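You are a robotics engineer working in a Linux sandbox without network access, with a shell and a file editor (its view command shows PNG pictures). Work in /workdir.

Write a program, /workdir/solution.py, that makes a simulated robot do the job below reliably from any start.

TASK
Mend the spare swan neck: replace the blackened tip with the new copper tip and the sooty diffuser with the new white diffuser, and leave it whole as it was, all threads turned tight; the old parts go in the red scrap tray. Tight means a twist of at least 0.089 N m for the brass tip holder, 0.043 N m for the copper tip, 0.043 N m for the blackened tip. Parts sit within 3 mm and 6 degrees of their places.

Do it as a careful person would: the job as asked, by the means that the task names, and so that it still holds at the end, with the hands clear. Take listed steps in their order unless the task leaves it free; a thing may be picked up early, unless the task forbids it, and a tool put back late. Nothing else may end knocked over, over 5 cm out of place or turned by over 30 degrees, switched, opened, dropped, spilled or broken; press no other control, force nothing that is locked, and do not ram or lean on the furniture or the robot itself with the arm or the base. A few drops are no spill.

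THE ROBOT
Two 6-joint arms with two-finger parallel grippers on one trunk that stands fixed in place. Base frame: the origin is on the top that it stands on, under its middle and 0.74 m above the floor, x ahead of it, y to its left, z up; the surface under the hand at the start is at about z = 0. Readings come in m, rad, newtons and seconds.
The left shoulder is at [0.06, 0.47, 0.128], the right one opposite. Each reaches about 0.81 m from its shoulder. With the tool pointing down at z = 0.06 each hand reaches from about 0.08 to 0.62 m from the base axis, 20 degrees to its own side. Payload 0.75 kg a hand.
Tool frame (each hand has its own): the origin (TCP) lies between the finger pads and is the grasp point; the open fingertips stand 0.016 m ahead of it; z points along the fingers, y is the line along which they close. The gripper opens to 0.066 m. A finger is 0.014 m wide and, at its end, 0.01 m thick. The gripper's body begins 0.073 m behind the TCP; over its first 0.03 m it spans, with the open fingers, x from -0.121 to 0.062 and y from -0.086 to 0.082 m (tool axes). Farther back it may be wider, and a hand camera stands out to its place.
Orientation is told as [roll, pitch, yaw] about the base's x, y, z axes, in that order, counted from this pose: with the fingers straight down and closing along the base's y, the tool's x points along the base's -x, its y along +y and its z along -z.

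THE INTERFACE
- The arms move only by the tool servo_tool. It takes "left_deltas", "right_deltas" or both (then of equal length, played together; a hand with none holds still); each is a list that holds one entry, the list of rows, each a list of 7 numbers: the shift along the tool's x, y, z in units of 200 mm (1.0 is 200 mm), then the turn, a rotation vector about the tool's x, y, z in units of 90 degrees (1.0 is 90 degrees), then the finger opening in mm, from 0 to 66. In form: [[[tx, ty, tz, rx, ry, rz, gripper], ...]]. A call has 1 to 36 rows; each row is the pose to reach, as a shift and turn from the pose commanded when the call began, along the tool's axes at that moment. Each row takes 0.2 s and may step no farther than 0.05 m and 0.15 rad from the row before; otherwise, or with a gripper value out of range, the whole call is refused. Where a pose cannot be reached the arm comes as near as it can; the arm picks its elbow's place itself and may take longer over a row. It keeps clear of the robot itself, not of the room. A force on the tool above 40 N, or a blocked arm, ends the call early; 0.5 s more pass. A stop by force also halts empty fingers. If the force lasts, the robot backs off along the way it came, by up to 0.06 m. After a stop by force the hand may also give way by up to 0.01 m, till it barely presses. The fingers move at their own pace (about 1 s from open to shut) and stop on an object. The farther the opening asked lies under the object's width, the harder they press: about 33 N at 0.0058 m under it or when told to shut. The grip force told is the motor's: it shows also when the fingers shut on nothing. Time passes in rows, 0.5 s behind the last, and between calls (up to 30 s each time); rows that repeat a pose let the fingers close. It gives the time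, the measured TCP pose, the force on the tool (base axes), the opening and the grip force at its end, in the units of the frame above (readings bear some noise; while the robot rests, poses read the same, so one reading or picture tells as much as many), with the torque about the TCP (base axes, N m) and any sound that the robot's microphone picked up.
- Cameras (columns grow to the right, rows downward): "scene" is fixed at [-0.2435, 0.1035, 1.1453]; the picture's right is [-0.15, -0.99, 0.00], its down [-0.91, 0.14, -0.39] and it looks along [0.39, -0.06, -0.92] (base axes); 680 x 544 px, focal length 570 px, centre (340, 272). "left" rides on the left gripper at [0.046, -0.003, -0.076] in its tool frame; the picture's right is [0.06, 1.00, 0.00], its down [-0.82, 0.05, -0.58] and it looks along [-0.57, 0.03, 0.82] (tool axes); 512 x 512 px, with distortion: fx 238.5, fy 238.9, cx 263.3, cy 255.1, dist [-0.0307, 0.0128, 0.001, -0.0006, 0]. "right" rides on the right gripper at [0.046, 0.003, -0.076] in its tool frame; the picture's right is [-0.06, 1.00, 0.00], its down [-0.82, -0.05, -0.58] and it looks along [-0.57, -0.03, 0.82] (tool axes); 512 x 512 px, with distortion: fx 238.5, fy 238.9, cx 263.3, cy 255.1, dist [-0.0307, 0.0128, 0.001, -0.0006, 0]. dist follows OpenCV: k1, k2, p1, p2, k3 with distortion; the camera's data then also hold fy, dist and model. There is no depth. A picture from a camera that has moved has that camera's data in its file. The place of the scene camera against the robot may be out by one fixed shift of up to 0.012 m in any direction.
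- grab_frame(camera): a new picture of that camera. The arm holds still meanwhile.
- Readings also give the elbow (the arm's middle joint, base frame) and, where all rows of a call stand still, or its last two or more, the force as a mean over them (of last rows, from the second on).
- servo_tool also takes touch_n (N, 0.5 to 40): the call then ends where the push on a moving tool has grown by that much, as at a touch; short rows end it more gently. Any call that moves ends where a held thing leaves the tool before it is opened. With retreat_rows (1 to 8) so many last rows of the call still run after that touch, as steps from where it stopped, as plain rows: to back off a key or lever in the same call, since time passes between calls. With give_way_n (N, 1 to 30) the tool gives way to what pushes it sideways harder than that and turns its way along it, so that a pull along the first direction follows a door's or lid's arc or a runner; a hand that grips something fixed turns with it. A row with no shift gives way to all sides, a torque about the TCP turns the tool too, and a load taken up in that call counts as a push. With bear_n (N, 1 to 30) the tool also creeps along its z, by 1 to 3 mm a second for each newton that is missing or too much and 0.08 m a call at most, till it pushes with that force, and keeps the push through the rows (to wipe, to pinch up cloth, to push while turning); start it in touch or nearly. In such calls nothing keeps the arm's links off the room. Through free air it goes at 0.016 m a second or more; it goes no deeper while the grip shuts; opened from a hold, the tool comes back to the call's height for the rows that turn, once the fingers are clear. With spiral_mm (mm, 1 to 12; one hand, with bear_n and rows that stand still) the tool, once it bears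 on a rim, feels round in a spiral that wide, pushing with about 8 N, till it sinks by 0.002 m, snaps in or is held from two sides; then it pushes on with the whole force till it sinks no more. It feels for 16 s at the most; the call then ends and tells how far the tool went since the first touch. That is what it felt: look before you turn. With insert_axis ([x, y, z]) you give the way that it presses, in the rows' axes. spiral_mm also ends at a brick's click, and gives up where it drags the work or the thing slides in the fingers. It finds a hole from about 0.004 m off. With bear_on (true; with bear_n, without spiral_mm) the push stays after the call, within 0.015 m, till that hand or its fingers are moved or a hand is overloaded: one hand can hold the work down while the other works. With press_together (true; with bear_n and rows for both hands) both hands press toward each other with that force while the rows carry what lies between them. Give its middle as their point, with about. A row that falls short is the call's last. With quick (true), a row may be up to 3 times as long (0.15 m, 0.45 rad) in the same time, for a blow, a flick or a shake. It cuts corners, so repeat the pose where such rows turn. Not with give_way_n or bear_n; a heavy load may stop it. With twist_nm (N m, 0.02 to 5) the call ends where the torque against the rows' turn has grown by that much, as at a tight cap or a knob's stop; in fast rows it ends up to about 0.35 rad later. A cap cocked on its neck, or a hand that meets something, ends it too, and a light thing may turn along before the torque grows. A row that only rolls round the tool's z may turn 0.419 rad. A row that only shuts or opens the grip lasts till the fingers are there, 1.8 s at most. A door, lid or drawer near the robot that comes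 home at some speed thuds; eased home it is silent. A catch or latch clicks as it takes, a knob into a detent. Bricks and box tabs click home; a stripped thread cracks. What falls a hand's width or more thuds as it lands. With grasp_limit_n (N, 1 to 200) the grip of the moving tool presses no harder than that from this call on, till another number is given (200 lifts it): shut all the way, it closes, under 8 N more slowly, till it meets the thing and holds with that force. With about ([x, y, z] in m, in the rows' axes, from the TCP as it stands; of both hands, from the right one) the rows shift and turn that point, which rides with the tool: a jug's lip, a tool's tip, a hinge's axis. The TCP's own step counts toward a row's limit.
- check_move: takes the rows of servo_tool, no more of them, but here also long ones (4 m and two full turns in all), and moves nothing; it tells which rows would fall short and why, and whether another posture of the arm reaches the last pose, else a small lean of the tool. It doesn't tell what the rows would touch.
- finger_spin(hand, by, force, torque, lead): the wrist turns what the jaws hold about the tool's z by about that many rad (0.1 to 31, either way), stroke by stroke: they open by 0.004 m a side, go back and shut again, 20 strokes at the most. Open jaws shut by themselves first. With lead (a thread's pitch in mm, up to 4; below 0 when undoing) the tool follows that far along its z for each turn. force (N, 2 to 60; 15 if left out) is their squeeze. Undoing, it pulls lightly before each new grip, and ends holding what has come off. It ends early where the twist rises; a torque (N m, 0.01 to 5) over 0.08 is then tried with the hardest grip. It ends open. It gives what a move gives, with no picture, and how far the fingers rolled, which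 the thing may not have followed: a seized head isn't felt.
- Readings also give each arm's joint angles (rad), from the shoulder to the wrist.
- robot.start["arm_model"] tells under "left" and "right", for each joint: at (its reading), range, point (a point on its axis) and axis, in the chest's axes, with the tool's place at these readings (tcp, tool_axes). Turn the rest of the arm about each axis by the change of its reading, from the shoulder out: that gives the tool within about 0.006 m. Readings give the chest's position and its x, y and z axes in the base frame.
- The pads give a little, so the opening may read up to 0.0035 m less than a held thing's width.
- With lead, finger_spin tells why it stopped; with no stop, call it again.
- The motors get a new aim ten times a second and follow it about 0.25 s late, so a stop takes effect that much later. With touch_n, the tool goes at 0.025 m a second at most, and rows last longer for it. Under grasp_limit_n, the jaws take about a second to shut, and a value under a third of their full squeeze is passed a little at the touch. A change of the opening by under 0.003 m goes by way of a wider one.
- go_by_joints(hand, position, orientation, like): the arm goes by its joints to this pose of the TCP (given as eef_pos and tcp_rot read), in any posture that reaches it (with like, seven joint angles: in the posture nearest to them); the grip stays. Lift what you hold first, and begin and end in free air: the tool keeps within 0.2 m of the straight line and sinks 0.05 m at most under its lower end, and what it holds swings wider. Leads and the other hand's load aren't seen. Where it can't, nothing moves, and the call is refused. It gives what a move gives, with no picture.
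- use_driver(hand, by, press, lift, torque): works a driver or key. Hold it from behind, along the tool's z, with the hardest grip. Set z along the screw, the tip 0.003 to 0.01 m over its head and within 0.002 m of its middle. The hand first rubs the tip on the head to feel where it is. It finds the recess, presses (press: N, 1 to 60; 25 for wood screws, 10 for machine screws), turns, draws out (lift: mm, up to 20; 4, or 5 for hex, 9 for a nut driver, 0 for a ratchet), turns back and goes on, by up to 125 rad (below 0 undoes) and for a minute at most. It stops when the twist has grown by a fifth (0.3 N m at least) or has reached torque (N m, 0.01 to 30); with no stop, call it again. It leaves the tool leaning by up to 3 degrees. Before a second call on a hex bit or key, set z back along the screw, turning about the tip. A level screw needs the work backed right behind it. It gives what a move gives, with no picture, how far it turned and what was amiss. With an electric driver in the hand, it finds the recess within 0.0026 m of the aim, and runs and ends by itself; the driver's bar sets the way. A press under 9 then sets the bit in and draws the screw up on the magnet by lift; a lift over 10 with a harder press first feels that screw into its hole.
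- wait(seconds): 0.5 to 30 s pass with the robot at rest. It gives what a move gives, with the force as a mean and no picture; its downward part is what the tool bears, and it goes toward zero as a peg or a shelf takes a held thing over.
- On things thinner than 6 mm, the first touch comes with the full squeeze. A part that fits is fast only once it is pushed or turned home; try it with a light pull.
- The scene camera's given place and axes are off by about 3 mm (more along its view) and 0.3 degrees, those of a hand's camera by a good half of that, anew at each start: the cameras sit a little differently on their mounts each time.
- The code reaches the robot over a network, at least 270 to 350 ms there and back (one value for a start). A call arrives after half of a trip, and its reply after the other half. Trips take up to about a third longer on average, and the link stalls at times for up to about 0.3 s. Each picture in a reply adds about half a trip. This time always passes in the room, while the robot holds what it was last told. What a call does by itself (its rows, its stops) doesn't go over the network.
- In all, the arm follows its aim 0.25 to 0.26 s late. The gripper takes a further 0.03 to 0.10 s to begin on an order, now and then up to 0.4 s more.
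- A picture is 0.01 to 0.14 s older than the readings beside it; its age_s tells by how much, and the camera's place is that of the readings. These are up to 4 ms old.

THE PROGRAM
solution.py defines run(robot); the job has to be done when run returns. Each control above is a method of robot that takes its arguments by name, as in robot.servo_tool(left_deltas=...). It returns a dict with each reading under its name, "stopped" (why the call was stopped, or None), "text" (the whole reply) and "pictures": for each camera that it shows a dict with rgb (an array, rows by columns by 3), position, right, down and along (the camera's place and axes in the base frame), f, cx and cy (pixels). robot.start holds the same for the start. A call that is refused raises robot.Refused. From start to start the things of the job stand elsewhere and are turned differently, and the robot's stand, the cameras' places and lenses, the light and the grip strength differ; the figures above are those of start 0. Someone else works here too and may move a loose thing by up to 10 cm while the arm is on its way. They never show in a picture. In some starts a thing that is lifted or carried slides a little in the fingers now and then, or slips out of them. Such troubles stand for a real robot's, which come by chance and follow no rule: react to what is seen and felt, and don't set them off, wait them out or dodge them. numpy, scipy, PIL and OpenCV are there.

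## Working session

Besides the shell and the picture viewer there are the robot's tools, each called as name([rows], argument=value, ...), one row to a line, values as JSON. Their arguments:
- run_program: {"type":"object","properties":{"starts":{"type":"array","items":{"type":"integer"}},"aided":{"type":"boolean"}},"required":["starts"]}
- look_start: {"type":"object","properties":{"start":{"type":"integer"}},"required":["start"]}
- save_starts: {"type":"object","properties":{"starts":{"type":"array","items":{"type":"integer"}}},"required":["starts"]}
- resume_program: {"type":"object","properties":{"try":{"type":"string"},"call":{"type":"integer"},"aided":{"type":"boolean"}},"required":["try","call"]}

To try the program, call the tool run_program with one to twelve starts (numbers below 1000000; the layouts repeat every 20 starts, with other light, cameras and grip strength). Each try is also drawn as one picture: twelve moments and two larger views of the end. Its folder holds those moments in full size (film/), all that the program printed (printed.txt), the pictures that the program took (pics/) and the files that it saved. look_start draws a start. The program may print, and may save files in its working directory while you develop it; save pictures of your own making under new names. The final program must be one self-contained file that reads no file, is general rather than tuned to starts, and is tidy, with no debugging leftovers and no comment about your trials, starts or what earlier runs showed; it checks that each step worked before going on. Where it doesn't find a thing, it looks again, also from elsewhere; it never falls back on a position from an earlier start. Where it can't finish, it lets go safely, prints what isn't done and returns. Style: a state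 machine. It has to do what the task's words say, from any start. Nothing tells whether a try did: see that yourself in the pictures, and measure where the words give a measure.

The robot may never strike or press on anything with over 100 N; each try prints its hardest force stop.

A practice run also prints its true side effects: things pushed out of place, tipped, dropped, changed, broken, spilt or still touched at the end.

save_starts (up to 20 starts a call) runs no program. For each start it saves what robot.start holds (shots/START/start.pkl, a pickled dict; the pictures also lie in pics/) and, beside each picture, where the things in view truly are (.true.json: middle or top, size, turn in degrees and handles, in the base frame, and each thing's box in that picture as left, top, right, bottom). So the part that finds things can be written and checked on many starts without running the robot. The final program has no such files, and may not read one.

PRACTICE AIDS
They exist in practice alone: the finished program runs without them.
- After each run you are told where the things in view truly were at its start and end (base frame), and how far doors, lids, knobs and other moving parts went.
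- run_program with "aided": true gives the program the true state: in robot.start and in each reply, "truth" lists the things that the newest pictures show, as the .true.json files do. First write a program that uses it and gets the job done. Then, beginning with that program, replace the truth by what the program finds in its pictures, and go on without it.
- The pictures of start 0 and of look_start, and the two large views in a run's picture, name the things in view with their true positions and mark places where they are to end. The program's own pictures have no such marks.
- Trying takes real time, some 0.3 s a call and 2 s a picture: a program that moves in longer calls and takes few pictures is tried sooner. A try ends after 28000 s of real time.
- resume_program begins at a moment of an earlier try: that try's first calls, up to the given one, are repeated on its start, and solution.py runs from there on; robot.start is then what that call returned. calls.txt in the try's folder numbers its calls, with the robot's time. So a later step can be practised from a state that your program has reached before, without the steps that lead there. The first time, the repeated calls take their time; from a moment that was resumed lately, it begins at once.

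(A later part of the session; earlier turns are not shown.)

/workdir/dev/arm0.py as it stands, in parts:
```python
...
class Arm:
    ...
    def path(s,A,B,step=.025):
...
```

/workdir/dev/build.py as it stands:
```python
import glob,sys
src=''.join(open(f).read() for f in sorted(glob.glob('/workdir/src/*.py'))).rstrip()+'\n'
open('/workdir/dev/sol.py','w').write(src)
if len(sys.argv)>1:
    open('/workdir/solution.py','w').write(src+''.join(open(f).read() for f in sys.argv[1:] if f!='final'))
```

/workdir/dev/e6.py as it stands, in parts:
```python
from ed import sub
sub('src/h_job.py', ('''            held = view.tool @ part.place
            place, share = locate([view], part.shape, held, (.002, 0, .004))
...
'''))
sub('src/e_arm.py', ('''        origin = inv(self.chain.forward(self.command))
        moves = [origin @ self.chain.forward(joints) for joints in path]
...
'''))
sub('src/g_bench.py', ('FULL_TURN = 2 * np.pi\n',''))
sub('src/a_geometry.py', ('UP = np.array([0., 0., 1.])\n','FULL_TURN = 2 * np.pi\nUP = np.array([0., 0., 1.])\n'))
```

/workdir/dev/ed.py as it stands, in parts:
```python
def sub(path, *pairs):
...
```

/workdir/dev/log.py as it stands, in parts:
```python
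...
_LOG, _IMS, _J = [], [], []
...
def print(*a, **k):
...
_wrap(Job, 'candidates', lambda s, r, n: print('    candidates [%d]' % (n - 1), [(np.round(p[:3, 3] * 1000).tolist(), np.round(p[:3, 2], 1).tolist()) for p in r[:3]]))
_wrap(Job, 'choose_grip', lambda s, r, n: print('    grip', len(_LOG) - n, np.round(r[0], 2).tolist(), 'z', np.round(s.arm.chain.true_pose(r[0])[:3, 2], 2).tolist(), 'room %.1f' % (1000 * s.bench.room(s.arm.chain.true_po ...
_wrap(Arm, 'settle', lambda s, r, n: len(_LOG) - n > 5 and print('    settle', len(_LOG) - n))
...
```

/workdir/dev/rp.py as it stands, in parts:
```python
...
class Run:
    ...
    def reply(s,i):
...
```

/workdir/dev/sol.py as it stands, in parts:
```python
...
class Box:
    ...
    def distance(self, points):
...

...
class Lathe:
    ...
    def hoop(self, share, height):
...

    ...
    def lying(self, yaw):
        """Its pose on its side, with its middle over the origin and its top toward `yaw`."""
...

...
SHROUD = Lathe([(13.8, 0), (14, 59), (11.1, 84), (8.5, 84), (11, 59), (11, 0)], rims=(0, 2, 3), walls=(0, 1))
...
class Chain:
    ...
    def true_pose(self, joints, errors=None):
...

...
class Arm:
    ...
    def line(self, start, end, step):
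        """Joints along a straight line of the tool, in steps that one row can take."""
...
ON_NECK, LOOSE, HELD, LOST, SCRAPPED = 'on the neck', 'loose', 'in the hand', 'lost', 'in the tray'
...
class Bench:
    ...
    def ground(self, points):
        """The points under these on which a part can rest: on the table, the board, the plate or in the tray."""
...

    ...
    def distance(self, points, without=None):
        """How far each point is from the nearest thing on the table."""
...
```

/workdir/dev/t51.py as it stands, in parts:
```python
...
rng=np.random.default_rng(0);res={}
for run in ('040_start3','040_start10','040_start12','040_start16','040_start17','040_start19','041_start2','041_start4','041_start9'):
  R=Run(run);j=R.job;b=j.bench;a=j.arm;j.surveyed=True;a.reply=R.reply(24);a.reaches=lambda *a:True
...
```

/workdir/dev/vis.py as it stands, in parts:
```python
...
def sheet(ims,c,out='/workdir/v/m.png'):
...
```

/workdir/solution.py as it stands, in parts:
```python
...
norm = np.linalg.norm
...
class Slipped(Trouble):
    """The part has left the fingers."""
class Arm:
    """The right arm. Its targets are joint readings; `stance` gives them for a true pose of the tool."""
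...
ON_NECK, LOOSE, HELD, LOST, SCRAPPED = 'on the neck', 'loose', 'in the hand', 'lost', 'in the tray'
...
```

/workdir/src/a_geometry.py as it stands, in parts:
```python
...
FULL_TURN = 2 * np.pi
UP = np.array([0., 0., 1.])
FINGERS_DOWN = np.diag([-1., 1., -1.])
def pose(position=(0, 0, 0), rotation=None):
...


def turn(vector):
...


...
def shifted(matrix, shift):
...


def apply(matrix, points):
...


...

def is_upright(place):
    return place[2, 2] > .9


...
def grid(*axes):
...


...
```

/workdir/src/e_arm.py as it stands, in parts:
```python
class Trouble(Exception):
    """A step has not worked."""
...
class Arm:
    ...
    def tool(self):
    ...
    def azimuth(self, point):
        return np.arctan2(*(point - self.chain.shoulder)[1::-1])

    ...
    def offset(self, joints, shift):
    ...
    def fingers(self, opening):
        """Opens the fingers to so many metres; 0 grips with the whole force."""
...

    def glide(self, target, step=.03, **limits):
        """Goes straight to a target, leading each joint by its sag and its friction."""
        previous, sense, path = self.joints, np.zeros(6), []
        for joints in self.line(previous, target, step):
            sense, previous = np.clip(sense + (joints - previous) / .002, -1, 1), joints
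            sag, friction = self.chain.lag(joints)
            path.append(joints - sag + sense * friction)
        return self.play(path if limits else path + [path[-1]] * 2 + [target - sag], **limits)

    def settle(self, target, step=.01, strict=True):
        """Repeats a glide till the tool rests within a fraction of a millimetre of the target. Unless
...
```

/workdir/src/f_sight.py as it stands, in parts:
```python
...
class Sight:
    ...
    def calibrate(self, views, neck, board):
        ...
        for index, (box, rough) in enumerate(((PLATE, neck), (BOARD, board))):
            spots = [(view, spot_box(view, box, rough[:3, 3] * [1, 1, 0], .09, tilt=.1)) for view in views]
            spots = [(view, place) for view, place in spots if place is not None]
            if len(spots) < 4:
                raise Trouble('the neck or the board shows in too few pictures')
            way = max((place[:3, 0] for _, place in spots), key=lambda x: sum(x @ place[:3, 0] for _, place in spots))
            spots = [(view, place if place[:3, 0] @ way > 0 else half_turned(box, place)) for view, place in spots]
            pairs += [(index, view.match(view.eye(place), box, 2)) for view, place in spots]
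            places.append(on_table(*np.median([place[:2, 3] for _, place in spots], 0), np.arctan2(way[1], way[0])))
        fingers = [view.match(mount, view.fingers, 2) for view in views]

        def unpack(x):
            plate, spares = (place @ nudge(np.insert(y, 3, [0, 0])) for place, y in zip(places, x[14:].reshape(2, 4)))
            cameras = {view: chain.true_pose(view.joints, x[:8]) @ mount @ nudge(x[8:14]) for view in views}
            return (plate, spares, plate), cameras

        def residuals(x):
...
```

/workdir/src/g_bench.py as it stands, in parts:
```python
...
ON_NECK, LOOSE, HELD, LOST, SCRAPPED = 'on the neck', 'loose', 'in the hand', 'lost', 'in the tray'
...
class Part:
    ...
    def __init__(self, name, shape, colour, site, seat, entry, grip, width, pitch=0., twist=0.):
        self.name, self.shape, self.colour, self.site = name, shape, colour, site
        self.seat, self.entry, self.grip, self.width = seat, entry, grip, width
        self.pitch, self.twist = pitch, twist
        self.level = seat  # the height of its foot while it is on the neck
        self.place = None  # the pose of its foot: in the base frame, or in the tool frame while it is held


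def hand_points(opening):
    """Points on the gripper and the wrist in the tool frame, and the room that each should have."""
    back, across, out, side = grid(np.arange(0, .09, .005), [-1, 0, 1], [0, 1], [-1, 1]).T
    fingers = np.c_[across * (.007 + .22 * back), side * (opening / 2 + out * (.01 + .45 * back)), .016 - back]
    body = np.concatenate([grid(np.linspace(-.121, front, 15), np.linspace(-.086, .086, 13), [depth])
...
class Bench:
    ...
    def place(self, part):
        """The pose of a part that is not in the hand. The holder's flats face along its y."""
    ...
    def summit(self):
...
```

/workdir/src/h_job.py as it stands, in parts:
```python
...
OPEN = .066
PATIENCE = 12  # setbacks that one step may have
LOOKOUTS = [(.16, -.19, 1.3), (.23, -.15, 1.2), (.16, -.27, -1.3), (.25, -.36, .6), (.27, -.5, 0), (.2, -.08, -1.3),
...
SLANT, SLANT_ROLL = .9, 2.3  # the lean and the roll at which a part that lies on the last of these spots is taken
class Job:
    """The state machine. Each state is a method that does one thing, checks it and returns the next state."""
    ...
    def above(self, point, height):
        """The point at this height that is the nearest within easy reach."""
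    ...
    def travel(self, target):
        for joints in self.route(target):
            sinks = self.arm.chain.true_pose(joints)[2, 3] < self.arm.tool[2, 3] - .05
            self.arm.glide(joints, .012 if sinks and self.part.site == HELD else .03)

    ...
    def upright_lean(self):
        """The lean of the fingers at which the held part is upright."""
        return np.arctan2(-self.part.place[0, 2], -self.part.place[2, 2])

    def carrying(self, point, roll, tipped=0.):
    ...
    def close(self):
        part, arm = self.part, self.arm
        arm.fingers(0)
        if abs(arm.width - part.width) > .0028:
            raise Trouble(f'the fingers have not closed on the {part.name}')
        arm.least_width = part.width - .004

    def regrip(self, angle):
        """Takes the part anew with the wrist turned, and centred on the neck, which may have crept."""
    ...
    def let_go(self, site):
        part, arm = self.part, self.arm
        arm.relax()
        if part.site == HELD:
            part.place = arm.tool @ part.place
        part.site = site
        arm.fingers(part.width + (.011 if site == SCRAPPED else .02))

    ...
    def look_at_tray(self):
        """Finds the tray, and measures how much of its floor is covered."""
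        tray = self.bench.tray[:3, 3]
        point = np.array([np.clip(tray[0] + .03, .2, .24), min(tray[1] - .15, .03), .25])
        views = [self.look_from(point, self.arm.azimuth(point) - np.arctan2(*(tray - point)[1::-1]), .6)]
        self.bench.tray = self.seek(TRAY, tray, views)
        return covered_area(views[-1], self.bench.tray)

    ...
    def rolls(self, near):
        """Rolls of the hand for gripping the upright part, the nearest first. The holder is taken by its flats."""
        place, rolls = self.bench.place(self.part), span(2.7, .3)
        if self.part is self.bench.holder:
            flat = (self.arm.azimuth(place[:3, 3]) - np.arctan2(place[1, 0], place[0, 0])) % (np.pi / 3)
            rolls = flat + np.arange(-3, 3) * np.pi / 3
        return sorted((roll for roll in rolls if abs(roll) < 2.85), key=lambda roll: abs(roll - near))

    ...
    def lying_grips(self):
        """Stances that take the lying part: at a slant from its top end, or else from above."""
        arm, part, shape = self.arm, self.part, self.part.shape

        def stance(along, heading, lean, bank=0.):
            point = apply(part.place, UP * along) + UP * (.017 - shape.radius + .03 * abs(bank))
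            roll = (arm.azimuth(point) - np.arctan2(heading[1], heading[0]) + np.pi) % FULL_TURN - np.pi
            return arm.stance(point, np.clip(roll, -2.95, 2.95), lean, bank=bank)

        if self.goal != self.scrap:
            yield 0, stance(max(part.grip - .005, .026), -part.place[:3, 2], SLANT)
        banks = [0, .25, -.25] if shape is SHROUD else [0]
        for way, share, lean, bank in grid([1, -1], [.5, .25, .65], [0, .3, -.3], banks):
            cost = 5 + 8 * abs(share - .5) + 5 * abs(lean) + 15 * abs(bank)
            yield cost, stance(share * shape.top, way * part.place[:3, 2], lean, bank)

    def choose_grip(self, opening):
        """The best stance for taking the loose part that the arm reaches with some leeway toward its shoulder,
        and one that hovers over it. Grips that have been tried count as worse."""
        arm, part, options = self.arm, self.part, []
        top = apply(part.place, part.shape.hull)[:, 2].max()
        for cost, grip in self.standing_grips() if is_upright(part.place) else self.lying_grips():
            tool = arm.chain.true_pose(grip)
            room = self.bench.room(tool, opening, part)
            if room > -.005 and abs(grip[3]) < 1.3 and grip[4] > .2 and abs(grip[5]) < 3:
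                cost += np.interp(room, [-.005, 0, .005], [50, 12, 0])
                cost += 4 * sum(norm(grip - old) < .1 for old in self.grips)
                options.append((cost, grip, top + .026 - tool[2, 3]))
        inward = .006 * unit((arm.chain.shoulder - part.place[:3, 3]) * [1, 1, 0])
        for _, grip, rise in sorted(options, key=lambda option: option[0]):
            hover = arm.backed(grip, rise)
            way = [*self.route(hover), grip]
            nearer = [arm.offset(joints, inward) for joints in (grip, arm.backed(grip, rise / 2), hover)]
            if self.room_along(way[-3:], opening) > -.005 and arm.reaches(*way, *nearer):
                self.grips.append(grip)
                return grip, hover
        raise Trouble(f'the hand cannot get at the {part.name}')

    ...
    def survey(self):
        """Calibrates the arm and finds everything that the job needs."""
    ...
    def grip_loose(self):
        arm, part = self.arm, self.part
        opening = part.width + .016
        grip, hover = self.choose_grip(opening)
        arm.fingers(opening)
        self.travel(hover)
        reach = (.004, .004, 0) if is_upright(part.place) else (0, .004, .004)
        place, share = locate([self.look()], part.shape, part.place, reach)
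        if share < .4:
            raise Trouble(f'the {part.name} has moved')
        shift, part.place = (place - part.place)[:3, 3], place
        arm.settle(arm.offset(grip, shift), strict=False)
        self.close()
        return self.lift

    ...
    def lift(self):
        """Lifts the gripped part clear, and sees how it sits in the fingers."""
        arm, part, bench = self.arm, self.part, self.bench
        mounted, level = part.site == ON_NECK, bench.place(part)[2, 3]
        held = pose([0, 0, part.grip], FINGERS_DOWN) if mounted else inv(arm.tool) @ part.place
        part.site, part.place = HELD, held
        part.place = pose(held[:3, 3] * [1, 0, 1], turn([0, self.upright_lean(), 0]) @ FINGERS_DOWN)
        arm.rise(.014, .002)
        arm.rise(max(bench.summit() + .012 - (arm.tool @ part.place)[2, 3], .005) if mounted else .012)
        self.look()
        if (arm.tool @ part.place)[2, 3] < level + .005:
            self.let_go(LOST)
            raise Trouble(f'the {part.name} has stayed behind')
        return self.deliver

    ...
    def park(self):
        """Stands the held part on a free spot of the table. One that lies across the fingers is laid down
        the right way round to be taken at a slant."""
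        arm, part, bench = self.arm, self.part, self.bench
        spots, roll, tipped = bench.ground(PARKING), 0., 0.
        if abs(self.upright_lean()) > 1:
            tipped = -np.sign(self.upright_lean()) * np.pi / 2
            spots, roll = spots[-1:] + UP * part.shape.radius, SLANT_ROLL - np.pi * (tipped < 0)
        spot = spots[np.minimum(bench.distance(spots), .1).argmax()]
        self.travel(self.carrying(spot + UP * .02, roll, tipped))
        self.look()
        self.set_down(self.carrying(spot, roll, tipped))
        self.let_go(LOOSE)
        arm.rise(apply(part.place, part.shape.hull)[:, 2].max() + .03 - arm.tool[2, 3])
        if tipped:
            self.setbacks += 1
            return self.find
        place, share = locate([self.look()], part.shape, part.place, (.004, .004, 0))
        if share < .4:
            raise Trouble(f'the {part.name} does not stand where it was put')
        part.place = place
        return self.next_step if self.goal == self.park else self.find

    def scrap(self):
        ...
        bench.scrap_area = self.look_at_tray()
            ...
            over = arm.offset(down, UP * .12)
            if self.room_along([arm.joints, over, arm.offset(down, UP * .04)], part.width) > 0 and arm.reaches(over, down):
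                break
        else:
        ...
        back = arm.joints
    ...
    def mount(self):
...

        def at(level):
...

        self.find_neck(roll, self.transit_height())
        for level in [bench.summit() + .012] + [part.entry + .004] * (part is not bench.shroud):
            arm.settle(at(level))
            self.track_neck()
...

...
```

```bash
cd /workdir/dev; cat > e7.py <<'E'
from ed import sub
sub('src/e_arm.py', ('''            sense, previous = np.clip(sense + (joints - previous) / .002, -1, 1), joints
''','''            sense, previous = np.clip(sense + np.clip((joints - previous) / .002, -1, 1), -1, 1), joints
'''), ('def glide(self, target, step=.03,','def glide(self, target, step=.028,'))
sub('src/g_bench.py', ('''        self.place = None  # the pose of its foot: in the base frame, or in the tool frame while it is held
''','''        self.place = None  # the pose of its foot: in the base frame, or in the tool frame while it is held

    def width_for(self, tool):
        """What the fingers read on it in this pose: its width, or its length where they take it end to end."""
        endwise = self.site == LOOSE and abs(self.place[:3, 2] @ tool[:3, 1]) > .7
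        return self.shape.top - .001 if endwise else self.width
'''))
sub('src/h_job.py', ('else .03)','else .028)'),
('''        arm.fingers(0)
        if abs(arm.width - part.width) > .0028:
            raise Trouble(f'the fingers have not closed on the {part.name}')
        arm.least_width = part.width - .004
''','''        arm.fingers(0)
        width = part.width_for(arm.tool)
        if abs(arm.width - width) > .0028:
            raise Trouble(f'the fingers have not closed on the {part.name}')
        arm.least_width = width - .004
'''),
("arm.fingers(part.width + (.011 if site == SCRAPPED else .02))","arm.fingers(arm.width + .02)"),
('''        def stance(along, heading, lean, bank=0.):
            point = apply(part.place, UP * along) + UP * (.017 - shape.radius + .03 * abs(bank))
            roll = (arm.azimuth(point) - np.arctan2(heading[1], heading[0]) + np.pi) % FULL_TURN - np.pi
            return arm.stance(point, np.clip(roll, -2.95, 2.95), lean, bank=bank)

        if self.goal != self.scrap:
            yield 0, stance(max(part.grip - .005, .026), -part.place[:3, 2], SLANT)
        banks = [0, .25, -.25] if shape is SHROUD else [0]
        for way, share, lean, bank in grid([1, -1], [.5, .25, .65], [0, .3, -.3], banks):
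            cost = 5 + 8 * abs(share - .5) + 5 * abs(lean) + 15 * abs(bank)
            yield cost, stance(share * shape.top, way * part.place[:3, 2], lean, bank)
''','''        height = .017 - shape.radius

        def stance(along, yaw, lean, ahead, bank=0.):
            yaw += bearing(part.place[:3, 2])
            point = apply(part.place, UP * along) + turn(UP * yaw) @ [ahead, 0, height + .03 * abs(bank)]
            return arm.stance(point, np.clip(wrapped(arm.azimuth(point) - yaw), -2.95, 2.95), lean, bank=bank)

        if self.goal != self.scrap:
            yield 0, stance(max(part.grip - .005, .026), np.pi, SLANT, 0)
        banks = [0, .25, -.25] if shape is SHROUD else [0]
        for yaw, share, lean, bank in grid([0, np.pi], [.5, .25, .7], [0, .3, -.3, .65, -.55], banks):
            cost = 5 + 8 * abs(share - .5) + 5 * abs(lean) + 15 * abs(bank)
            yield cost, stance(share * shape.top, yaw, lean, -height * np.tan(lean), bank)
        for yaw, aside, lean in grid([-np.pi / 2, np.pi / 2], [0, .003, -.003], [0, .3, -.3]) if shape is not SHROUD else ():
            yield 12 + 1000 * abs(aside) + 5 * abs(lean), stance(shape.top / 2, yaw, lean, aside - height * np.tan(lean))
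'''),
('"""Stances that take the lying part: at a slant from its top end, or else from above."""','"""Stances that take the lying part: at a slant from its top end, or else from above or end to end."""'),
('''    def choose_grip(self, opening):
        """The best stance for taking the loose part that the arm reaches with some leeway toward its shoulder,
        and one that hovers over it. Grips that have been tried count as worse."""''','''    def choose_grip(self):
        """The best stance for taking the loose part that the arm reaches with some leeway toward its shoulder,
        one that hovers over it, and the fingers' opening. Grips that have been tried count as worse."""'''),
('''            room = self.bench.room(tool, opening, part)
''','''            opening = part.width_for(tool) + .016
            room = self.bench.room(tool, opening, part)
'''),
("options.append((cost, grip, top + .026 - tool[2, 3]))","options.append((cost, grip, top + .026 - tool[2, 3], opening))"),
("for _, grip, rise in sorted","for _, grip, rise, opening in sorted"),
("return grip, hover\n","return grip, hover, opening\n"),
('''        opening = part.width + .016
        grip, hover = self.choose_grip(opening)
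''','''        grip, hover, opening = self.choose_grip()
'''),
('''        part.place = pose(held[:3, 3] * [1, 0, 1], turn([0, self.upright_lean(), 0]) @ FINGERS_DOWN)
''','''        if abs(held[1, 2]) < .7:
            part.place = pose(held[:3, 3] * [1, 0, 1], turn([0, self.upright_lean(), 0]) @ FINGERS_DOWN)
'''),
('''        """The lean of the fingers at which the held part is upright."""
        return np.arctan2(-self.part.place[0, 2], -self.part.place[2, 2])
''','''        """The lean of the fingers at which the held part is upright. One held end to end counts as lying across."""
        axis = self.part.place[:3, 2]
        return np.arctan2(-axis[0], -axis[2]) if abs(axis[1]) < .7 else np.pi / 2
'''),
('''        if abs(self.upright_lean()) > 1:
            tipped = -np.sign(self.upright_lean()) * np.pi / 2
            spots, roll = spots[-1:] + UP * part.shape.radius, SLANT_ROLL - np.pi * (tipped < 0)
''','''        if abs(self.upright_lean()) > .8:
            tipped = -np.sign(self.upright_lean()) * np.pi / 2
            spots = spots[-1:] + UP * part.shape.radius
            roll = wrapped(SLANT_ROLL + bearing(part.place[:3, 2] * [1, -1, 0]))
'''),
("arm.offset(down, UP * .04)], part.width)","arm.offset(down, UP * .04)], arm.width)"),
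("np.arctan2(*(tray - point)[1::-1])","bearing(tray - point)"),
("np.arctan2(place[1, 0], place[0, 0])","bearing(place[:3, 0])"),
("for level in [bench.summit() + .012] + [part.entry + .004] * (part is not bench.shroud):\n            arm.settle(at(level))","for level in [bench.summit() + .012] + [part.entry + .004] * (part is not bench.shroud):\n            arm.settle(at(level), strict=False)"),
)
sub('src/e_arm.py',("np.arctan2(*(point - self.chain.shoulder)[1::-1])","bearing(point - self.chain.shoulder)"))
sub('src/f_sight.py',("np.arctan2(way[1], way[0])","bearing(way)"))
sub('src/a_geometry.py',('''def is_upright(place):''','''def bearing(vector):
    return np.arctan2(vector[1], vector[0])


def wrapped(angle):
    return (angle + np.pi) % FULL_TURN - np.pi


def is_upright(place):'''))
E
python3 e7.py; sed -i 's/s.bench.room(s.arm.chain.true_pose(r\[0\]), s.part.width + .016, s.part)/s.bench.room(s.arm.chain.true_pose(r[0]), r[2], s.part)/' log.py; cd ..; python3 dev/build.py; cd dev; time python3 t51.py
```

```text
shroud table 107 none 0.13 tight 0.19 time 1.0
shroud raised 1 none 0.00 tight 0.00 time 0.8
copper tip table 90 none 0.31 tight 0.36 time 0.6
copper tip raised 18 none 0.28 tight 0.44 time 0.5
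real	2m12.214s
user	2m10.550s
sys	0m1.752s
```

```bash
cd /workdir/dev; cat > t52.py <<'E'
from rp import *
rng=np.random.default_rng(0);ims=[]
for run in ('040_start3','040_start12','040_start17'):
  R=Run(run);j=R.job;b=j.bench;a=j.arm;j.surveyed=True;a.reply=R.reply(24);a.reaches=lambda *a:True
  b.new_diffuser.site=b.new_tip.site=LOST;b.shroud.site=LOST
  for part in (b.shroud,b.new_tip):
    j.part=part;j.goal=j.mount;n=0;part.site=LOST
    def px(p): return (int(240-(p[1]-b.neck[1,3]+.04)*1150),int(240-(p[0]-b.neck[0,3])*1150))
    g=grid(np.arange(480),np.arange(480));W=np.c_[b.neck[0,3]+(240-g[:,0])/1150,b.neck[1,3]-.04+(240-g[:,1])/1150,0*g[:,0]]
    im=sum((b.distance(W+UP*z)<0).reshape(480,480)*50 for z in (.01,.04,.1)).astype(np.uint8);im=cv2.cvtColor(255-im,cv2.COLOR_GRAY2BGR)
    while n<45:
        c=np.r_[b.neck[:2,3]+rng.uniform([-.1,-.2],[.12,.14]),0];P=shifted(part.shape.lying(rng.uniform(0,6.28)),b.ground(c[None])[0])
        H=apply(P,np.r_[part.shape.hull,part.shape.hoop(1,part.shape.top/2)]);part.site=LOST
        if b.distance(H+UP*.002).min()<0 or np.ptp(b.ground(H)[:,2])>0 or b.distance(H+UP*.002).min()>.04: continue
        n+=1;part.site,part.place=LOOSE,P;j.grips=[]
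        try: g,h,o=j.choose_grip();room=b.room(a.chain.true_pose(g),o,part)
        except Trouble: room=-1
        cv2.line(im,px(P[:3,3]),px(apply(P,UP*part.shape.top)),(0,0,255) if room<-.5 else (0,180,255) if room<-.002 else (0,160,0),2)
    ims.append(im);part.site=LOST
sheet(ims[::2]+ims[1::2],3)
E
time python3 t52.py
```

```text
real	2m52.382s
user	2m56.202s
sys	0m0.996s
```

View /workdir/v/m.png

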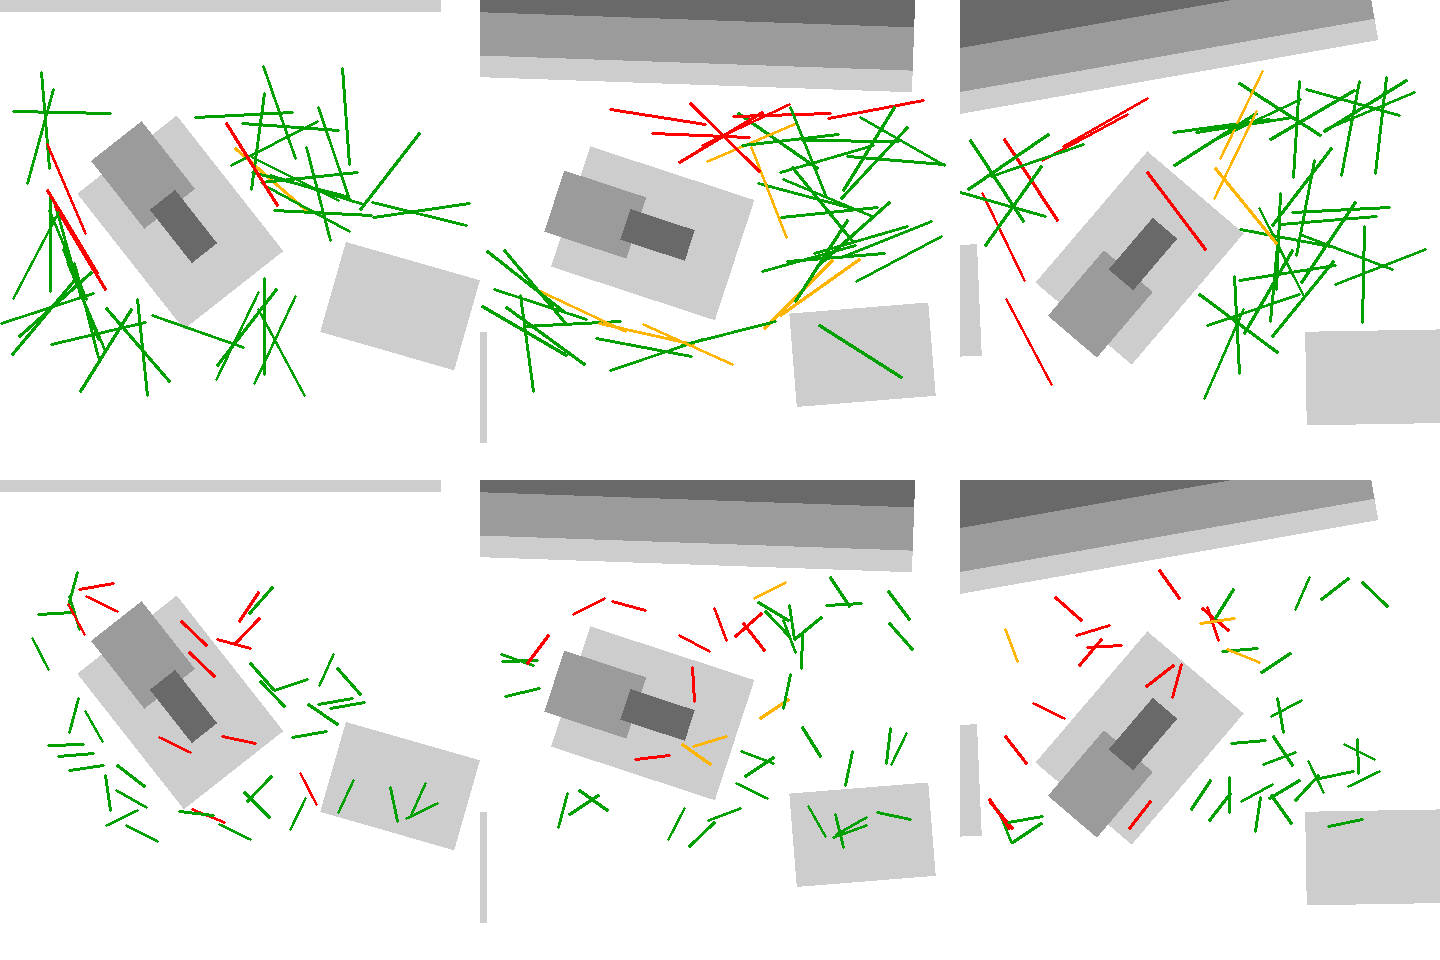

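```bash
cd /workdir/dev; cat > x4.py <<'E'

# drop harness: cycles with one drop each, near the neck and the board
_rows0, _DROPS = Arm.rows, {}
def _rows(s, path):
    import sys
    rows = _rows0(s, path); job = _J[0]; part = job.part; key = len(job.plan)
    if sys._getframe(1).f_code.co_name == 'play' and part.site == HELD and len(path) > 8 and key not in _DROPS:
        rng = np.random.default_rng(int(s.reply['clock'] * 1000))
        feet = np.array([(s.chain.true_pose(q) @ part.place)[:3, 3] for q in path[2:-3]]); d = norm((feet - job.bench.neck[:3, 3])[:, :2], axis=1)
        hits = np.flatnonzero((d < .2) & (feet[:, 2] > .19)) if np.ptp(d) > .1 else []
        if len(hits):
            k = rng.choice(hits); _DROPS[key] = 1
            for r in rows[0][max(k - 1, 0):k + 3]: r[6] = part.width * 1000 + 12
            print('DROP [%d] %s at %s' % (len(_LOG), part.name, feet[k] * 1000))
    return rows
Arm.rows = _rows
_deliver0 = Job.deliver
def deliver(job):
    part, b = job.part, job.bench
    if part is not b.shroud and len(job.plan) not in _DROPS:
        _DROPS[len(job.plan)] = 1; rng = np.random.default_rng(int(job.arm.reply['clock'] * 1000))
        p = b.board[:3, 3] * [1, 1, 0] + rng.uniform([0, -.1, .13], [.1, .08, .2]); p[0] = max(p[0], .17); p[2] += .08 * (norm((p - b.neck[:3, 3])[:2]) < .15)
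        job.travel(job.arm.stance(p, 0.)); job.arm.fingers(.04); job.arm.fingers(0)
        print('DROP [%d] %s at %s' % (len(_LOG), part.name, p * 1000)); raise Slipped('dropped')
    return _deliver0(job)
Job.deliver = deliver
def main(job):
    b = job.bench; survey = job.survey
    def after():
        survey()
        if int(b.neck[0, 3] * 1e5) % 3: job.plan = [(b.shroud, job.park, 'off'), (b.shroud, job.mount, 'on')] * 3
        else: job.plan = [(b.new_tip, job.park, 'tip'), (b.new_diffuser, job.park, 'dif'), (b.new_tip, job.park, 'tip')] * 2
        return job.take_up
    job.survey = after; job.run()
E
cd ..; sed -i 's/^PATIENCE = 12/PATIENCE = 12/' src/h_job.py; python3 dev/build.py dev/log.py dev/x4.py; echo "PATIENCE = 5" >> solution.py
```

```text
(no output)
```

run_program(starts=[2,4,5,6,7,11,13,14,16,18], aided=true)

```text
start 2: the program ran to its end; ended at 340 s after 137 calls; force stops 0; side effects: none; picture: runs/042_start2/film.png
truly, at the start (base frame, m): swan neck holder middle [0.197, -0.062, 0.075], turned -143.0 degrees; white diffuser middle [0.168, -0.227, 0.028], turned -92.0 degrees; copper tip middle [0.087, -0.198, 0.015], turned -148.0 degrees; nickel gas shroud middle [0.176, -0.078, 0.154], turned -143.0 degrees; blackened tip middle [0.176, -0.078, 0.179], turned -143.0 degrees; red scrap tray top [0.137, 0.149, 0.004], turned -69.0 degrees; spares board middle [0.167, -0.255, 0.013], turned -92.0 degrees; neck leaflet middle [0.449, -0.071, 0.133], turned -101.0 degrees
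truly, at the end (base frame, m): swan neck holder middle [0.197, -0.062, 0.075], turned -143.0 degrees; white diffuser middle [0.166, -0.223, 0.028], turned -91.0 degrees; brass tip holder middle [0.176, -0.078, 0.157], turned -143.0 degrees; copper tip middle [0.087, -0.198, 0.015], turned -148.0 degrees; nickel gas shroud middle [0.216, -0.181, 0.014], turned -145.0 degrees; blackened tip middle [0.176, -0.078, 0.179], turned -143.0 degrees; sooty diffuser middle [0.176, -0.078, 0.136], turned -143.0 degrees; red scrap tray top [0.137, 0.149, 0.004], turned -69.0 degrees; spares board middle [0.166, -0.251, 0.013], turned -91.0 degrees; neck leaflet middle [0.449, -0.071, 0.133], turned -101.0 degrees
DROP [38] shroud at [ 210.5 -211.4  221.4]
[38] heard: thud
park: the part has slipped out of the fingers
grip_loose: the hand does not come to its place
grip_loose: the hand does not come to its place
grip_loose: the hand cannot get at the shroud
grip_loose: the hand does not come to its place
grip_loose: the hand cannot get at the shroud
Not done: off; on; off; on; off; on
cpu 32 calls 138 pics 31

start 4: the program ran to its end; ended at 1445 s after 613 calls; force stops 0; side effects: tn nozzle was dropped, not set down; picture: runs/042_start4/film.png
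truly, at the start (base frame, m): swan neck holder middle [0.226, -0.046, 0.075], turned -75.0 degrees; white diffuser middle [0.145, -0.201, 0.028], turned -109.0 degrees; copper tip middle [0.038, -0.262, 0.015], turned -25.0 degrees; nickel gas shroud middle [0.233, -0.072, 0.154], turned -75.0 degrees; blackened tip middle [0.233, -0.072, 0.179], turned -75.0 degrees; red scrap tray top [0.126, 0.138, 0.004], turned -86.0 degrees; neck leaflet middle [0.45, -0.092, 0.133], turned -86.0 degrees; spares board middle [0.135, -0.227, 0.013], turned -109.0 degrees
truly, at the end (base frame, m): swan neck holder middle [0.226, -0.046, 0.075], turned -75.0 degrees; white diffuser middle [0.145, -0.201, 0.028], turned -109.0 degrees; brass tip holder middle [0.233, -0.072, 0.157], turned -75.0 degrees; copper tip middle [0.038, -0.262, 0.015], turned -25.0 degrees; nickel gas shroud middle [0.408, -0.61, 0.014], turned -63.0 degrees; blackened tip middle [0.233, -0.072, 0.179], turned -75.0 degrees; sooty diffuser middle [0.233, -0.072, 0.136], turned -75.0 degrees; red scrap tray top [0.126, 0.138, 0.004], turned -86.0 degrees; spares board middle [0.135, -0.227, 0.013], turned -109.0 degrees
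DROP [38] shroud at [ 240.4 -231.9  222.4]
[38] heard: thud
park: the part has slipped out of the fingers
DROP [106] shroud at [ 237.  -189.4  218.8]
[106] heard: thud
mount: the part has slipped out of the fingers
DROP [262] shroud at [ 237.7 -193.6  225.5]
[262] heard: thud, thud
park: the part has slipped out of the fingers
DROP [377] shroud at [225.5 -62.  220.8]
[377] heard: thud
mount: the part has slipped out of the fingers
DROP [533] shroud at [ 240.3 -218.1  223.2]
[533] heard: thud
park: the part has slipped out of the fingers
grip_loose: the shroud has moved
recover: the arm was held up (stopped in row 4 (right hand): the arm was blocked (forearm on something outside); the commanded pose is now the measured one)
recover: the arm was held up (stopped in row 3 (right hand): the arm was blocked (forearm on something outside); the commanded pose is now the measured one)
recover: the arm was held up (stopped in row 4 (right hand): the arm was blocked (forearm on something outside); the commanded pose is now the measured one)
recover: the arm was held up (stopped in row 4 (right hand): the arm was blocked (forearm on something outside); the commanded pose is now the measured one)
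recover: the arm was held up (stopped in row 4 (right hand): the arm was blocked (forearm on something outside); the commanded pose is now the measured one)
recover: the arm was held up (stopped in row 4 (right hand): the arm was blocked (forearm on something outside); the commanded pose is now the measured one)
Not done: off; on
cpu 106 calls 614 pics 121

start 5: the program ran to its end; ended at 1237 s after 557 calls; force stops 0; side effects: none; picture: runs/042_start5/film.png
truly, at the start (base frame, m): swan neck holder middle [0.22, -0.056, 0.075], turned -85.0 degrees; white diffuser middle [0.143, -0.214, 0.028], turned -107.0 degrees; copper tip middle [0.127, -0.135, 0.015], turned 86.0 degrees; nickel gas shroud middle [0.222, -0.082, 0.154], turned -85.0 degrees; blackened tip middle [0.222, -0.082, 0.179], turned -85.0 degrees; red scrap tray top [0.153, 0.133, 0.004], turned -71.0 degrees; neck leaflet middle [0.422, -0.091, 0.133], turned -97.0 degrees; spares board middle [0.134, -0.241, 0.013], turned -107.0 degrees
truly, at the end (base frame, m): swan neck holder middle [0.22, -0.056, 0.075], turned -85.0 degrees; white diffuser middle [0.271, -0.533, 0.008], turned -154.0 degrees; copper tip middle [0.272, -0.413, 0.015], turned 148.0 degrees; nickel gas shroud middle [0.222, -0.082, 0.154], turned -85.0 degrees; blackened tip middle [0.222, -0.082, 0.179], turned -85.0 degrees; red scrap tray top [0.153, 0.133, 0.004], turned -71.0 degrees; spares board middle [0.134, -0.241, 0.013], turned -107.0 degrees; neck leaflet middle [0.422, -0.091, 0.133], turned -97.0 degrees
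[47] heard: thud
DROP [49] copper tip at [ 172.1 -225.5  162.9]
deliver: dropped
[117] heard: thud
DROP [119] white diffuser at [ 233.7 -314.5  192.3]
deliver: dropped
[193] heard: thud
DROP [195] copper tip at [ 209.8 -184.4  255.2]
deliver: dropped
[312] heard: thud
DROP [314] copper tip at [ 170.  -262.8  193.3]
deliver: dropped
[385] heard: thud
DROP [387] white diffuser at [ 175.7 -286.1  177. ]
deliver: dropped
DROP [462] copper tip at [ 178.8 -320.8  160.7]
deliver: dropped
cpu 101 calls 558 pics 102

start 6: the program ran to its end; ended at 245 s after 108 calls; force stops 0; side effects: none; picture: runs/042_start6/film.png
truly, at the start (base frame, m): swan neck holder middle [0.181, -0.037, 0.075], turned -45.0 degrees; white diffuser middle [0.141, -0.251, 0.028], turned -107.0 degrees; copper tip middle [0.222, -0.339, 0.015], turned -68.0 degrees; nickel gas shroud middle [0.2, -0.055, 0.154], turned -45.0 degrees; blackened tip middle [0.2, -0.055, 0.179], turned -45.0 degrees; red scrap tray top [0.167, 0.16, 0.004], turned -86.0 degrees; spares board middle [0.133, -0.278, 0.013], turned -107.0 degrees
truly, at the end (base frame, m): swan neck holder middle [0.181, -0.037, 0.075], turned -45.0 degrees; white diffuser middle [0.141, -0.251, 0.028], turned -107.0 degrees; copper tip middle [0.222, -0.339, 0.015], turned -68.0 degrees; nickel gas shroud middle [0.201, -0.054, 0.166], turned -43.0 degrees; red scrap tray top [0.167, 0.16, 0.004], turned -86.0 degrees; spares board middle [0.133, -0.278, 0.013], turned -107.0 degrees; neck leaflet middle [0.435, -0.031, 0.133], turned -78.0 degrees
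DROP [38] shroud at [ 209.8 -137.3  227.6]
park: the part has slipped out of the fingers
grip_mounted: the neck has moved
grip_mounted: the neck has moved
grip_mounted: the neck has moved
grip_mounted: the neck has moved
grip_mounted: the neck has moved
Not done: off; on; off; on; off; on
cpu 17 calls 109 pics 34

start 7: the program ran to its end; ended at 367 s after 159 calls; force stops 0; side effects: none; picture: runs/042_start7/film.png
truly, at the start (base frame, m): swan neck holder middle [0.183, -0.07, 0.075], turned -78.0 degrees; white diffuser middle [0.129, -0.233, 0.028], turned -83.0 degrees; copper tip middle [0.205, -0.198, 0.015], turned 97.0 degrees; nickel gas shroud middle [0.189, -0.096, 0.154], turned -78.0 degrees; blackened tip middle [0.189, -0.096, 0.179], turned -78.0 degrees; red scrap tray top [0.148, 0.121, 0.004], turned -83.0 degrees; spares board middle [0.132, -0.261, 0.013], turned -83.0 degrees; neck leaflet middle [0.42, -0.067, 0.133], turned -103.0 degrees
truly, at the end (base frame, m): swan neck holder middle [0.183, -0.07, 0.075], turned -78.0 degrees; white diffuser middle [0.129, -0.233, 0.028], turned -83.0 degrees; copper tip middle [0.163, -0.264, 0.035], turned -157.0 degrees; nickel gas shroud middle [0.188, -0.096, 0.154], turned -78.0 degrees; blackened tip middle [0.189, -0.096, 0.179], turned -78.0 degrees; red scrap tray top [0.148, 0.121, 0.004], turned -83.0 degrees; spares board middle [0.132, -0.261, 0.013], turned -83.0 degrees; neck leaflet middle [0.42, -0.067, 0.133], turned -103.0 degrees
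[48] heard: thud
DROP [50] copper tip at [ 170.  -261.9  187.9]
deliver: dropped
grip_mounted: the fingers have not closed on the copper tip
grip_mounted: the fingers have not closed on the copper tip
grip_mounted: the fingers have not closed on the copper tip
grip_mounted: the fingers have not closed on the copper tip
grip_mounted: the fingers have not closed on the copper tip
Not done: tip; dif; tip; tip; dif; tip
cpu 24 calls 160 pics 35

start 11: the program ran to its end; ended at 308 s after 121 calls; force stops 0; side effects: pressed on wall left with the arm or base; picture: runs/042_start11/film.png
truly, at the start (base frame, m): swan neck holder middle [0.259, -0.042, 0.075], turned -88.0 degrees; white diffuser middle [0.183, -0.225, 0.028], turned -121.0 degrees; copper tip middle [0.123, -0.095, 0.015], turned 23.0 degrees; nickel gas shroud middle [0.26, -0.069, 0.154], turned -88.0 degrees; blackened tip middle [0.26, -0.069, 0.179], turned -88.0 degrees; red scrap tray top [0.163, 0.144, 0.004], turned -90.0 degrees; neck leaflet middle [0.446, -0.051, 0.133], turned -86.0 degrees; spares board middle [0.169, -0.249, 0.013], turned -121.0 degrees
truly, at the end (base frame, m): swan neck holder middle [0.259, -0.042, 0.075], turned -88.0 degrees; white diffuser middle [0.183, -0.225, 0.028], turned -122.0 degrees; brass tip holder middle [0.26, -0.069, 0.157], turned -88.0 degrees; copper tip middle [0.123, -0.095, 0.015], turned 23.0 degrees; nickel gas shroud middle [0.414, -0.577, 0.014], turned 115.0 degrees; blackened tip middle [0.26, -0.069, 0.179], turned -88.0 degrees; sooty diffuser middle [0.26, -0.069, 0.136], turned -88.0 degrees; red scrap tray top [0.163, 0.144, 0.004], turned -90.0 degrees; spares board middle [0.168, -0.249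, 0.013], turned -121.0 degrees
DROP [42] shroud at [ 260.1 -207.9  224.1]
[42] heard: thud
park: the part has slipped out of the fingers
grip_loose: the arm was held up (stopped in row 12 (right hand): the arm was blocked (forearm on something outside); the commanded pose is now the measured one)
recover: the arm was held up (stopped in row 7 (right hand): the arm was blocked (forearm on something outside); the commanded pose is now the measured one)
recover: the arm was held up (stopped in row 6 (right hand): the arm was blocked (forearm on something outside); the commanded pose is now the measured one)
recover: the arm was held up (stopped in row 4 (right hand): the arm was blocked (forearm on something outside); the commanded pose is now the measured one)
recover: the arm was held up (stopped in row 7 (right hand): the arm was blocked (forearm on something outside); the commanded pose is now the measured one)
recover: the arm was held up (stopped in row 6 (right hand): the arm was blocked (forearm on something outside); the commanded pose is now the measured one)
recover: the arm was held up (stopped in row 6 (right hand): the arm was blocked (forearm on something outside); the commanded pose is now the measured one)
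Not done: off; on; off; on; off; on
cpu 31 calls 122 pics 26

start 13: the program ran to its end; ended at 317 s after 130 calls; force stops 0; side effects: pressed on wall left with the arm or base; picture: runs/042_start13/film.png
truly, at the start (base frame, m): swan neck holder middle [0.216, -0.061, 0.075], turned -39.0 degrees; white diffuser middle [0.106, -0.212, 0.028], turned -88.0 degrees; copper tip middle [0.203, -0.233, 0.015], turned -65.0 degrees; nickel gas shroud middle [0.237, -0.077, 0.154], turned -39.0 degrees; blackened tip middle [0.237, -0.077, 0.179], turned -39.0 degrees; red scrap tray top [0.109, 0.137, 0.004], turned -80.0 degrees; spares board middle [0.107, -0.24, 0.013], turned -88.0 degrees; neck leaflet middle [0.483, -0.058, 0.133], turned -87.0 degrees
truly, at the end (base frame, m): swan neck holder middle [0.216, -0.061, 0.075], turned -39.0 degrees; white diffuser middle [0.106, -0.212, 0.028], turned -88.0 degrees; brass tip holder middle [0.237, -0.077, 0.157], turned -39.0 degrees; copper tip middle [0.203, -0.233, 0.015], turned -65.0 degrees; nickel gas shroud middle [0.424, -0.589, 0.014], turned 114.0 degrees; blackened tip middle [0.237, -0.077, 0.179], turned -39.0 degrees; sooty diffuser middle [0.237, -0.077, 0.136], turned -39.0 degrees; red scrap tray top [0.109, 0.137, 0.004], turned -80.0 degrees; spares board middle [0.107, -0.24, 0.013], turned -88.0 degrees
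DROP [41] shroud at [ 241.6 -248.4  222.3]
[41] heard: thud
park: the part has slipped out of the fingers
lift: the part has slipped out of the fingers
recover: the arm was held up (stopped in row 9 (right hand): the arm was blocked (forearm on something outside); the commanded pose is now the measured one)
recover: the arm was held up (stopped in row 5 (right hand): the arm was blocked (forearm on something outside); the commanded pose is now the measured one)
recover: the arm was held up (stopped in row 3 (right hand): the arm was blocked (forearm on something outside); the commanded pose is now the measured one)
recover: the arm was held up (stopped in row 6 (right hand): the arm was blocked (forearm on something outside); the commanded pose is now the measured one)
recover: the arm was held up (stopped in row 5 (right hand): the arm was blocked (forearm on something outside); the commanded pose is now the measured one)
recover: the arm was held up (stopped in row 3 (right hand): the arm was blocked (forearm on something outside); the commanded pose is now the measured one)
Not done: off; on; off; on; off; on
cpu 27 calls 131 pics 26

start 14: the program ran to its end; ended at 269 s after 104 calls; force stops 0; side effects: none; picture: runs/042_start14/film.png
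truly, at the start (base frame, m): swan neck holder middle [0.158, -0.079, 0.075], turned -65.0 degrees; white diffuser middle [0.101, -0.259, 0.028], turned -68.0 degrees; copper tip middle [0.021, -0.265, 0.015], turned -54.0 degrees; nickel gas shroud middle [0.169, -0.104, 0.154], turned -65.0 degrees; red scrap tray top [0.119, 0.102, 0.004], turned -94.0 degrees; spares board middle [0.112, -0.284, 0.013], turned -68.0 degrees; neck leaflet middle [0.398, -0.083, 0.133], turned -93.0 degrees
truly, at the end (base frame, m): swan neck holder middle [0.158, -0.079, 0.075], turned -65.0 degrees; white diffuser middle [0.101, -0.259, 0.028], turned -68.0 degrees; brass tip holder middle [0.169, -0.104, 0.157], turned -65.0 degrees; copper tip middle [0.021, -0.265, 0.015], turned -54.0 degrees; nickel gas shroud middle [0.251, -0.141, 0.014], turned -49.0 degrees; blackened tip middle [0.169, -0.104, 0.179], turned -65.0 degrees; sooty diffuser middle [0.169, -0.104, 0.136], turned -65.0 degrees; red scrap tray top [0.119, 0.102, 0.004], turned -94.0 degrees; spares board middle [0.112, -0.284, 0.013], turned -68.0 degrees; neck leaflet middle [0.399, -0.083, 0.133], turned -93.0 degrees
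DROP [39] shroud at [ 228.7 -293.7  220.2]
[39] heard: thud
park: the part has slipped out of the fingers
grip_loose: the hand cannot get at the shroud
grip_loose: the hand cannot get at the shroud
grip_loose: the hand cannot get at the shroud
grip_loose: the hand cannot get at the shroud
grip_loose: the hand cannot get at the shroud
Not done: off; on; off; on; off; on
cpu 34 calls 105 pics 29

start 16: the program ran to its end; ended at 526 s after 221 calls; force stops 0; side effects: pressed on wall left with the arm or base; picture: runs/042_start16/film.png
truly, at the start (base frame, m): swan neck holder middle [0.192, -0.062, 0.075], turned -99.0 degrees; white diffuser middle [0.121, -0.214, 0.028], turned -108.0 degrees; copper tip middle [0.156, -0.348, 0.015], turned -123.0 degrees; nickel gas shroud middle [0.188, -0.088, 0.154], turned -99.0 degrees; red scrap tray top [0.146, 0.14, 0.004], turned -101.0 degrees; spares board middle [0.112, -0.241, 0.013], turned -108.0 degrees
truly, at the end (base frame, m): swan neck holder middle [0.192, -0.062, 0.075], turned -99.0 degrees; white diffuser middle [0.121, -0.214, 0.028], turned -108.0 degrees; brass tip holder middle [0.188, -0.088, 0.157], turned -99.0 degrees; copper tip middle [0.156, -0.348, 0.015], turned -123.0 degrees; nickel gas shroud middle [0.409, -0.58, 0.014], turned 116.0 degrees; blackened tip middle [0.188, -0.088, 0.179], turned -99.0 degrees; sooty diffuser middle [0.188, -0.088, 0.136], turned -99.0 degrees; red scrap tray top [0.146, 0.14, 0.004], turned -101.0 degrees; spares board middle [0.112, -0.241, 0.013], turned -108.0 degrees
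DROP [42] shroud at [ 226.2 -243.9  221.1]
[42] heard: thud
park: the part has slipped out of the fingers
DROP [145] shroud at [ 193.5 -111.1  219.9]
mount: the part has slipped out of the fingers
grip_loose: the arm was held up (stopped in row 12 (right hand): the arm was blocked (forearm on something outside); the commanded pose is now the measured one)
recover: the arm was held up (stopped in row 7 (right hand): the arm was blocked (forearm on something outside); the commanded pose is now the measured one)
recover: the arm was held up (stopped in row 4 (right hand): the arm was blocked (forearm on something outside); the commanded pose is now the measured one)
recover: the arm was held up (stopped in row 3 (right hand): the arm was blocked (forearm on something outside); the commanded pose is now the measured one)
recover: the arm was held up (stopped in row 4 (right hand): the arm was blocked (forearm on something outside); the commanded pose is now the measured one)
recover: the arm was held up (stopped in row 3 (right hand): the arm was blocked (forearm on something outside); the commanded pose is now the measured one)
recover: the arm was held up (stopped in row 3 (right hand): the arm was blocked (forearm on something outside); the commanded pose is now the measured one)
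Not done: on; off; on; off; on
cpu 40 calls 222 pics 43

start 18: the program ran to its end; ended at 364 s after 160 calls; force stops 0; side effects: none; picture: runs/042_start18/film.png
truly, at the start (base frame, m): swan neck holder middle [0.205, -0.035, 0.075], turned -63.0 degrees; white diffuser middle [0.158, -0.252, 0.028], turned -61.0 degrees; copper tip middle [0.061, -0.223, 0.015], turned -167.0 degrees; nickel gas shroud middle [0.217, -0.058, 0.154], turned -63.0 degrees; red scrap tray top [0.166, 0.154, 0.004], turned -91.0 degrees; spares board middle [0.171, -0.277, 0.013], turned -61.0 degrees; neck leaflet middle [0.462, -0.069, 0.133], turned -90.0 degrees
truly, at the end (base frame, m): swan neck holder middle [0.205, -0.035, 0.075], turned -63.0 degrees; white diffuser middle [0.158, -0.252, 0.028], turned -61.0 degrees; copper tip middle [0.176, -0.247, 0.035], turned 167.0 degrees; nickel gas shroud middle [0.217, -0.059, 0.154], turned -63.0 degrees; red scrap tray top [0.166, 0.154, 0.004], turned -91.0 degrees; spares board middle [0.171, -0.277, 0.013], turned -61.0 degrees; neck leaflet middle [0.462, -0.069, 0.133], turned -90.0 degrees
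[47] heard: thud
DROP [49] copper tip at [ 175.4 -240.8  194.2]
deliver: dropped
grip_mounted: the fingers have not closed on the copper tip
grip_mounted: the fingers have not closed on the copper tip
grip_mounted: the fingers have not closed on the copper tip
grip_mounted: the fingers have not closed on the copper tip
grip_mounted: the fingers have not closed on the copper tip
Not done: tip; dif; tip; tip; dif; tip
cpu 23 calls 161 pics 35
```

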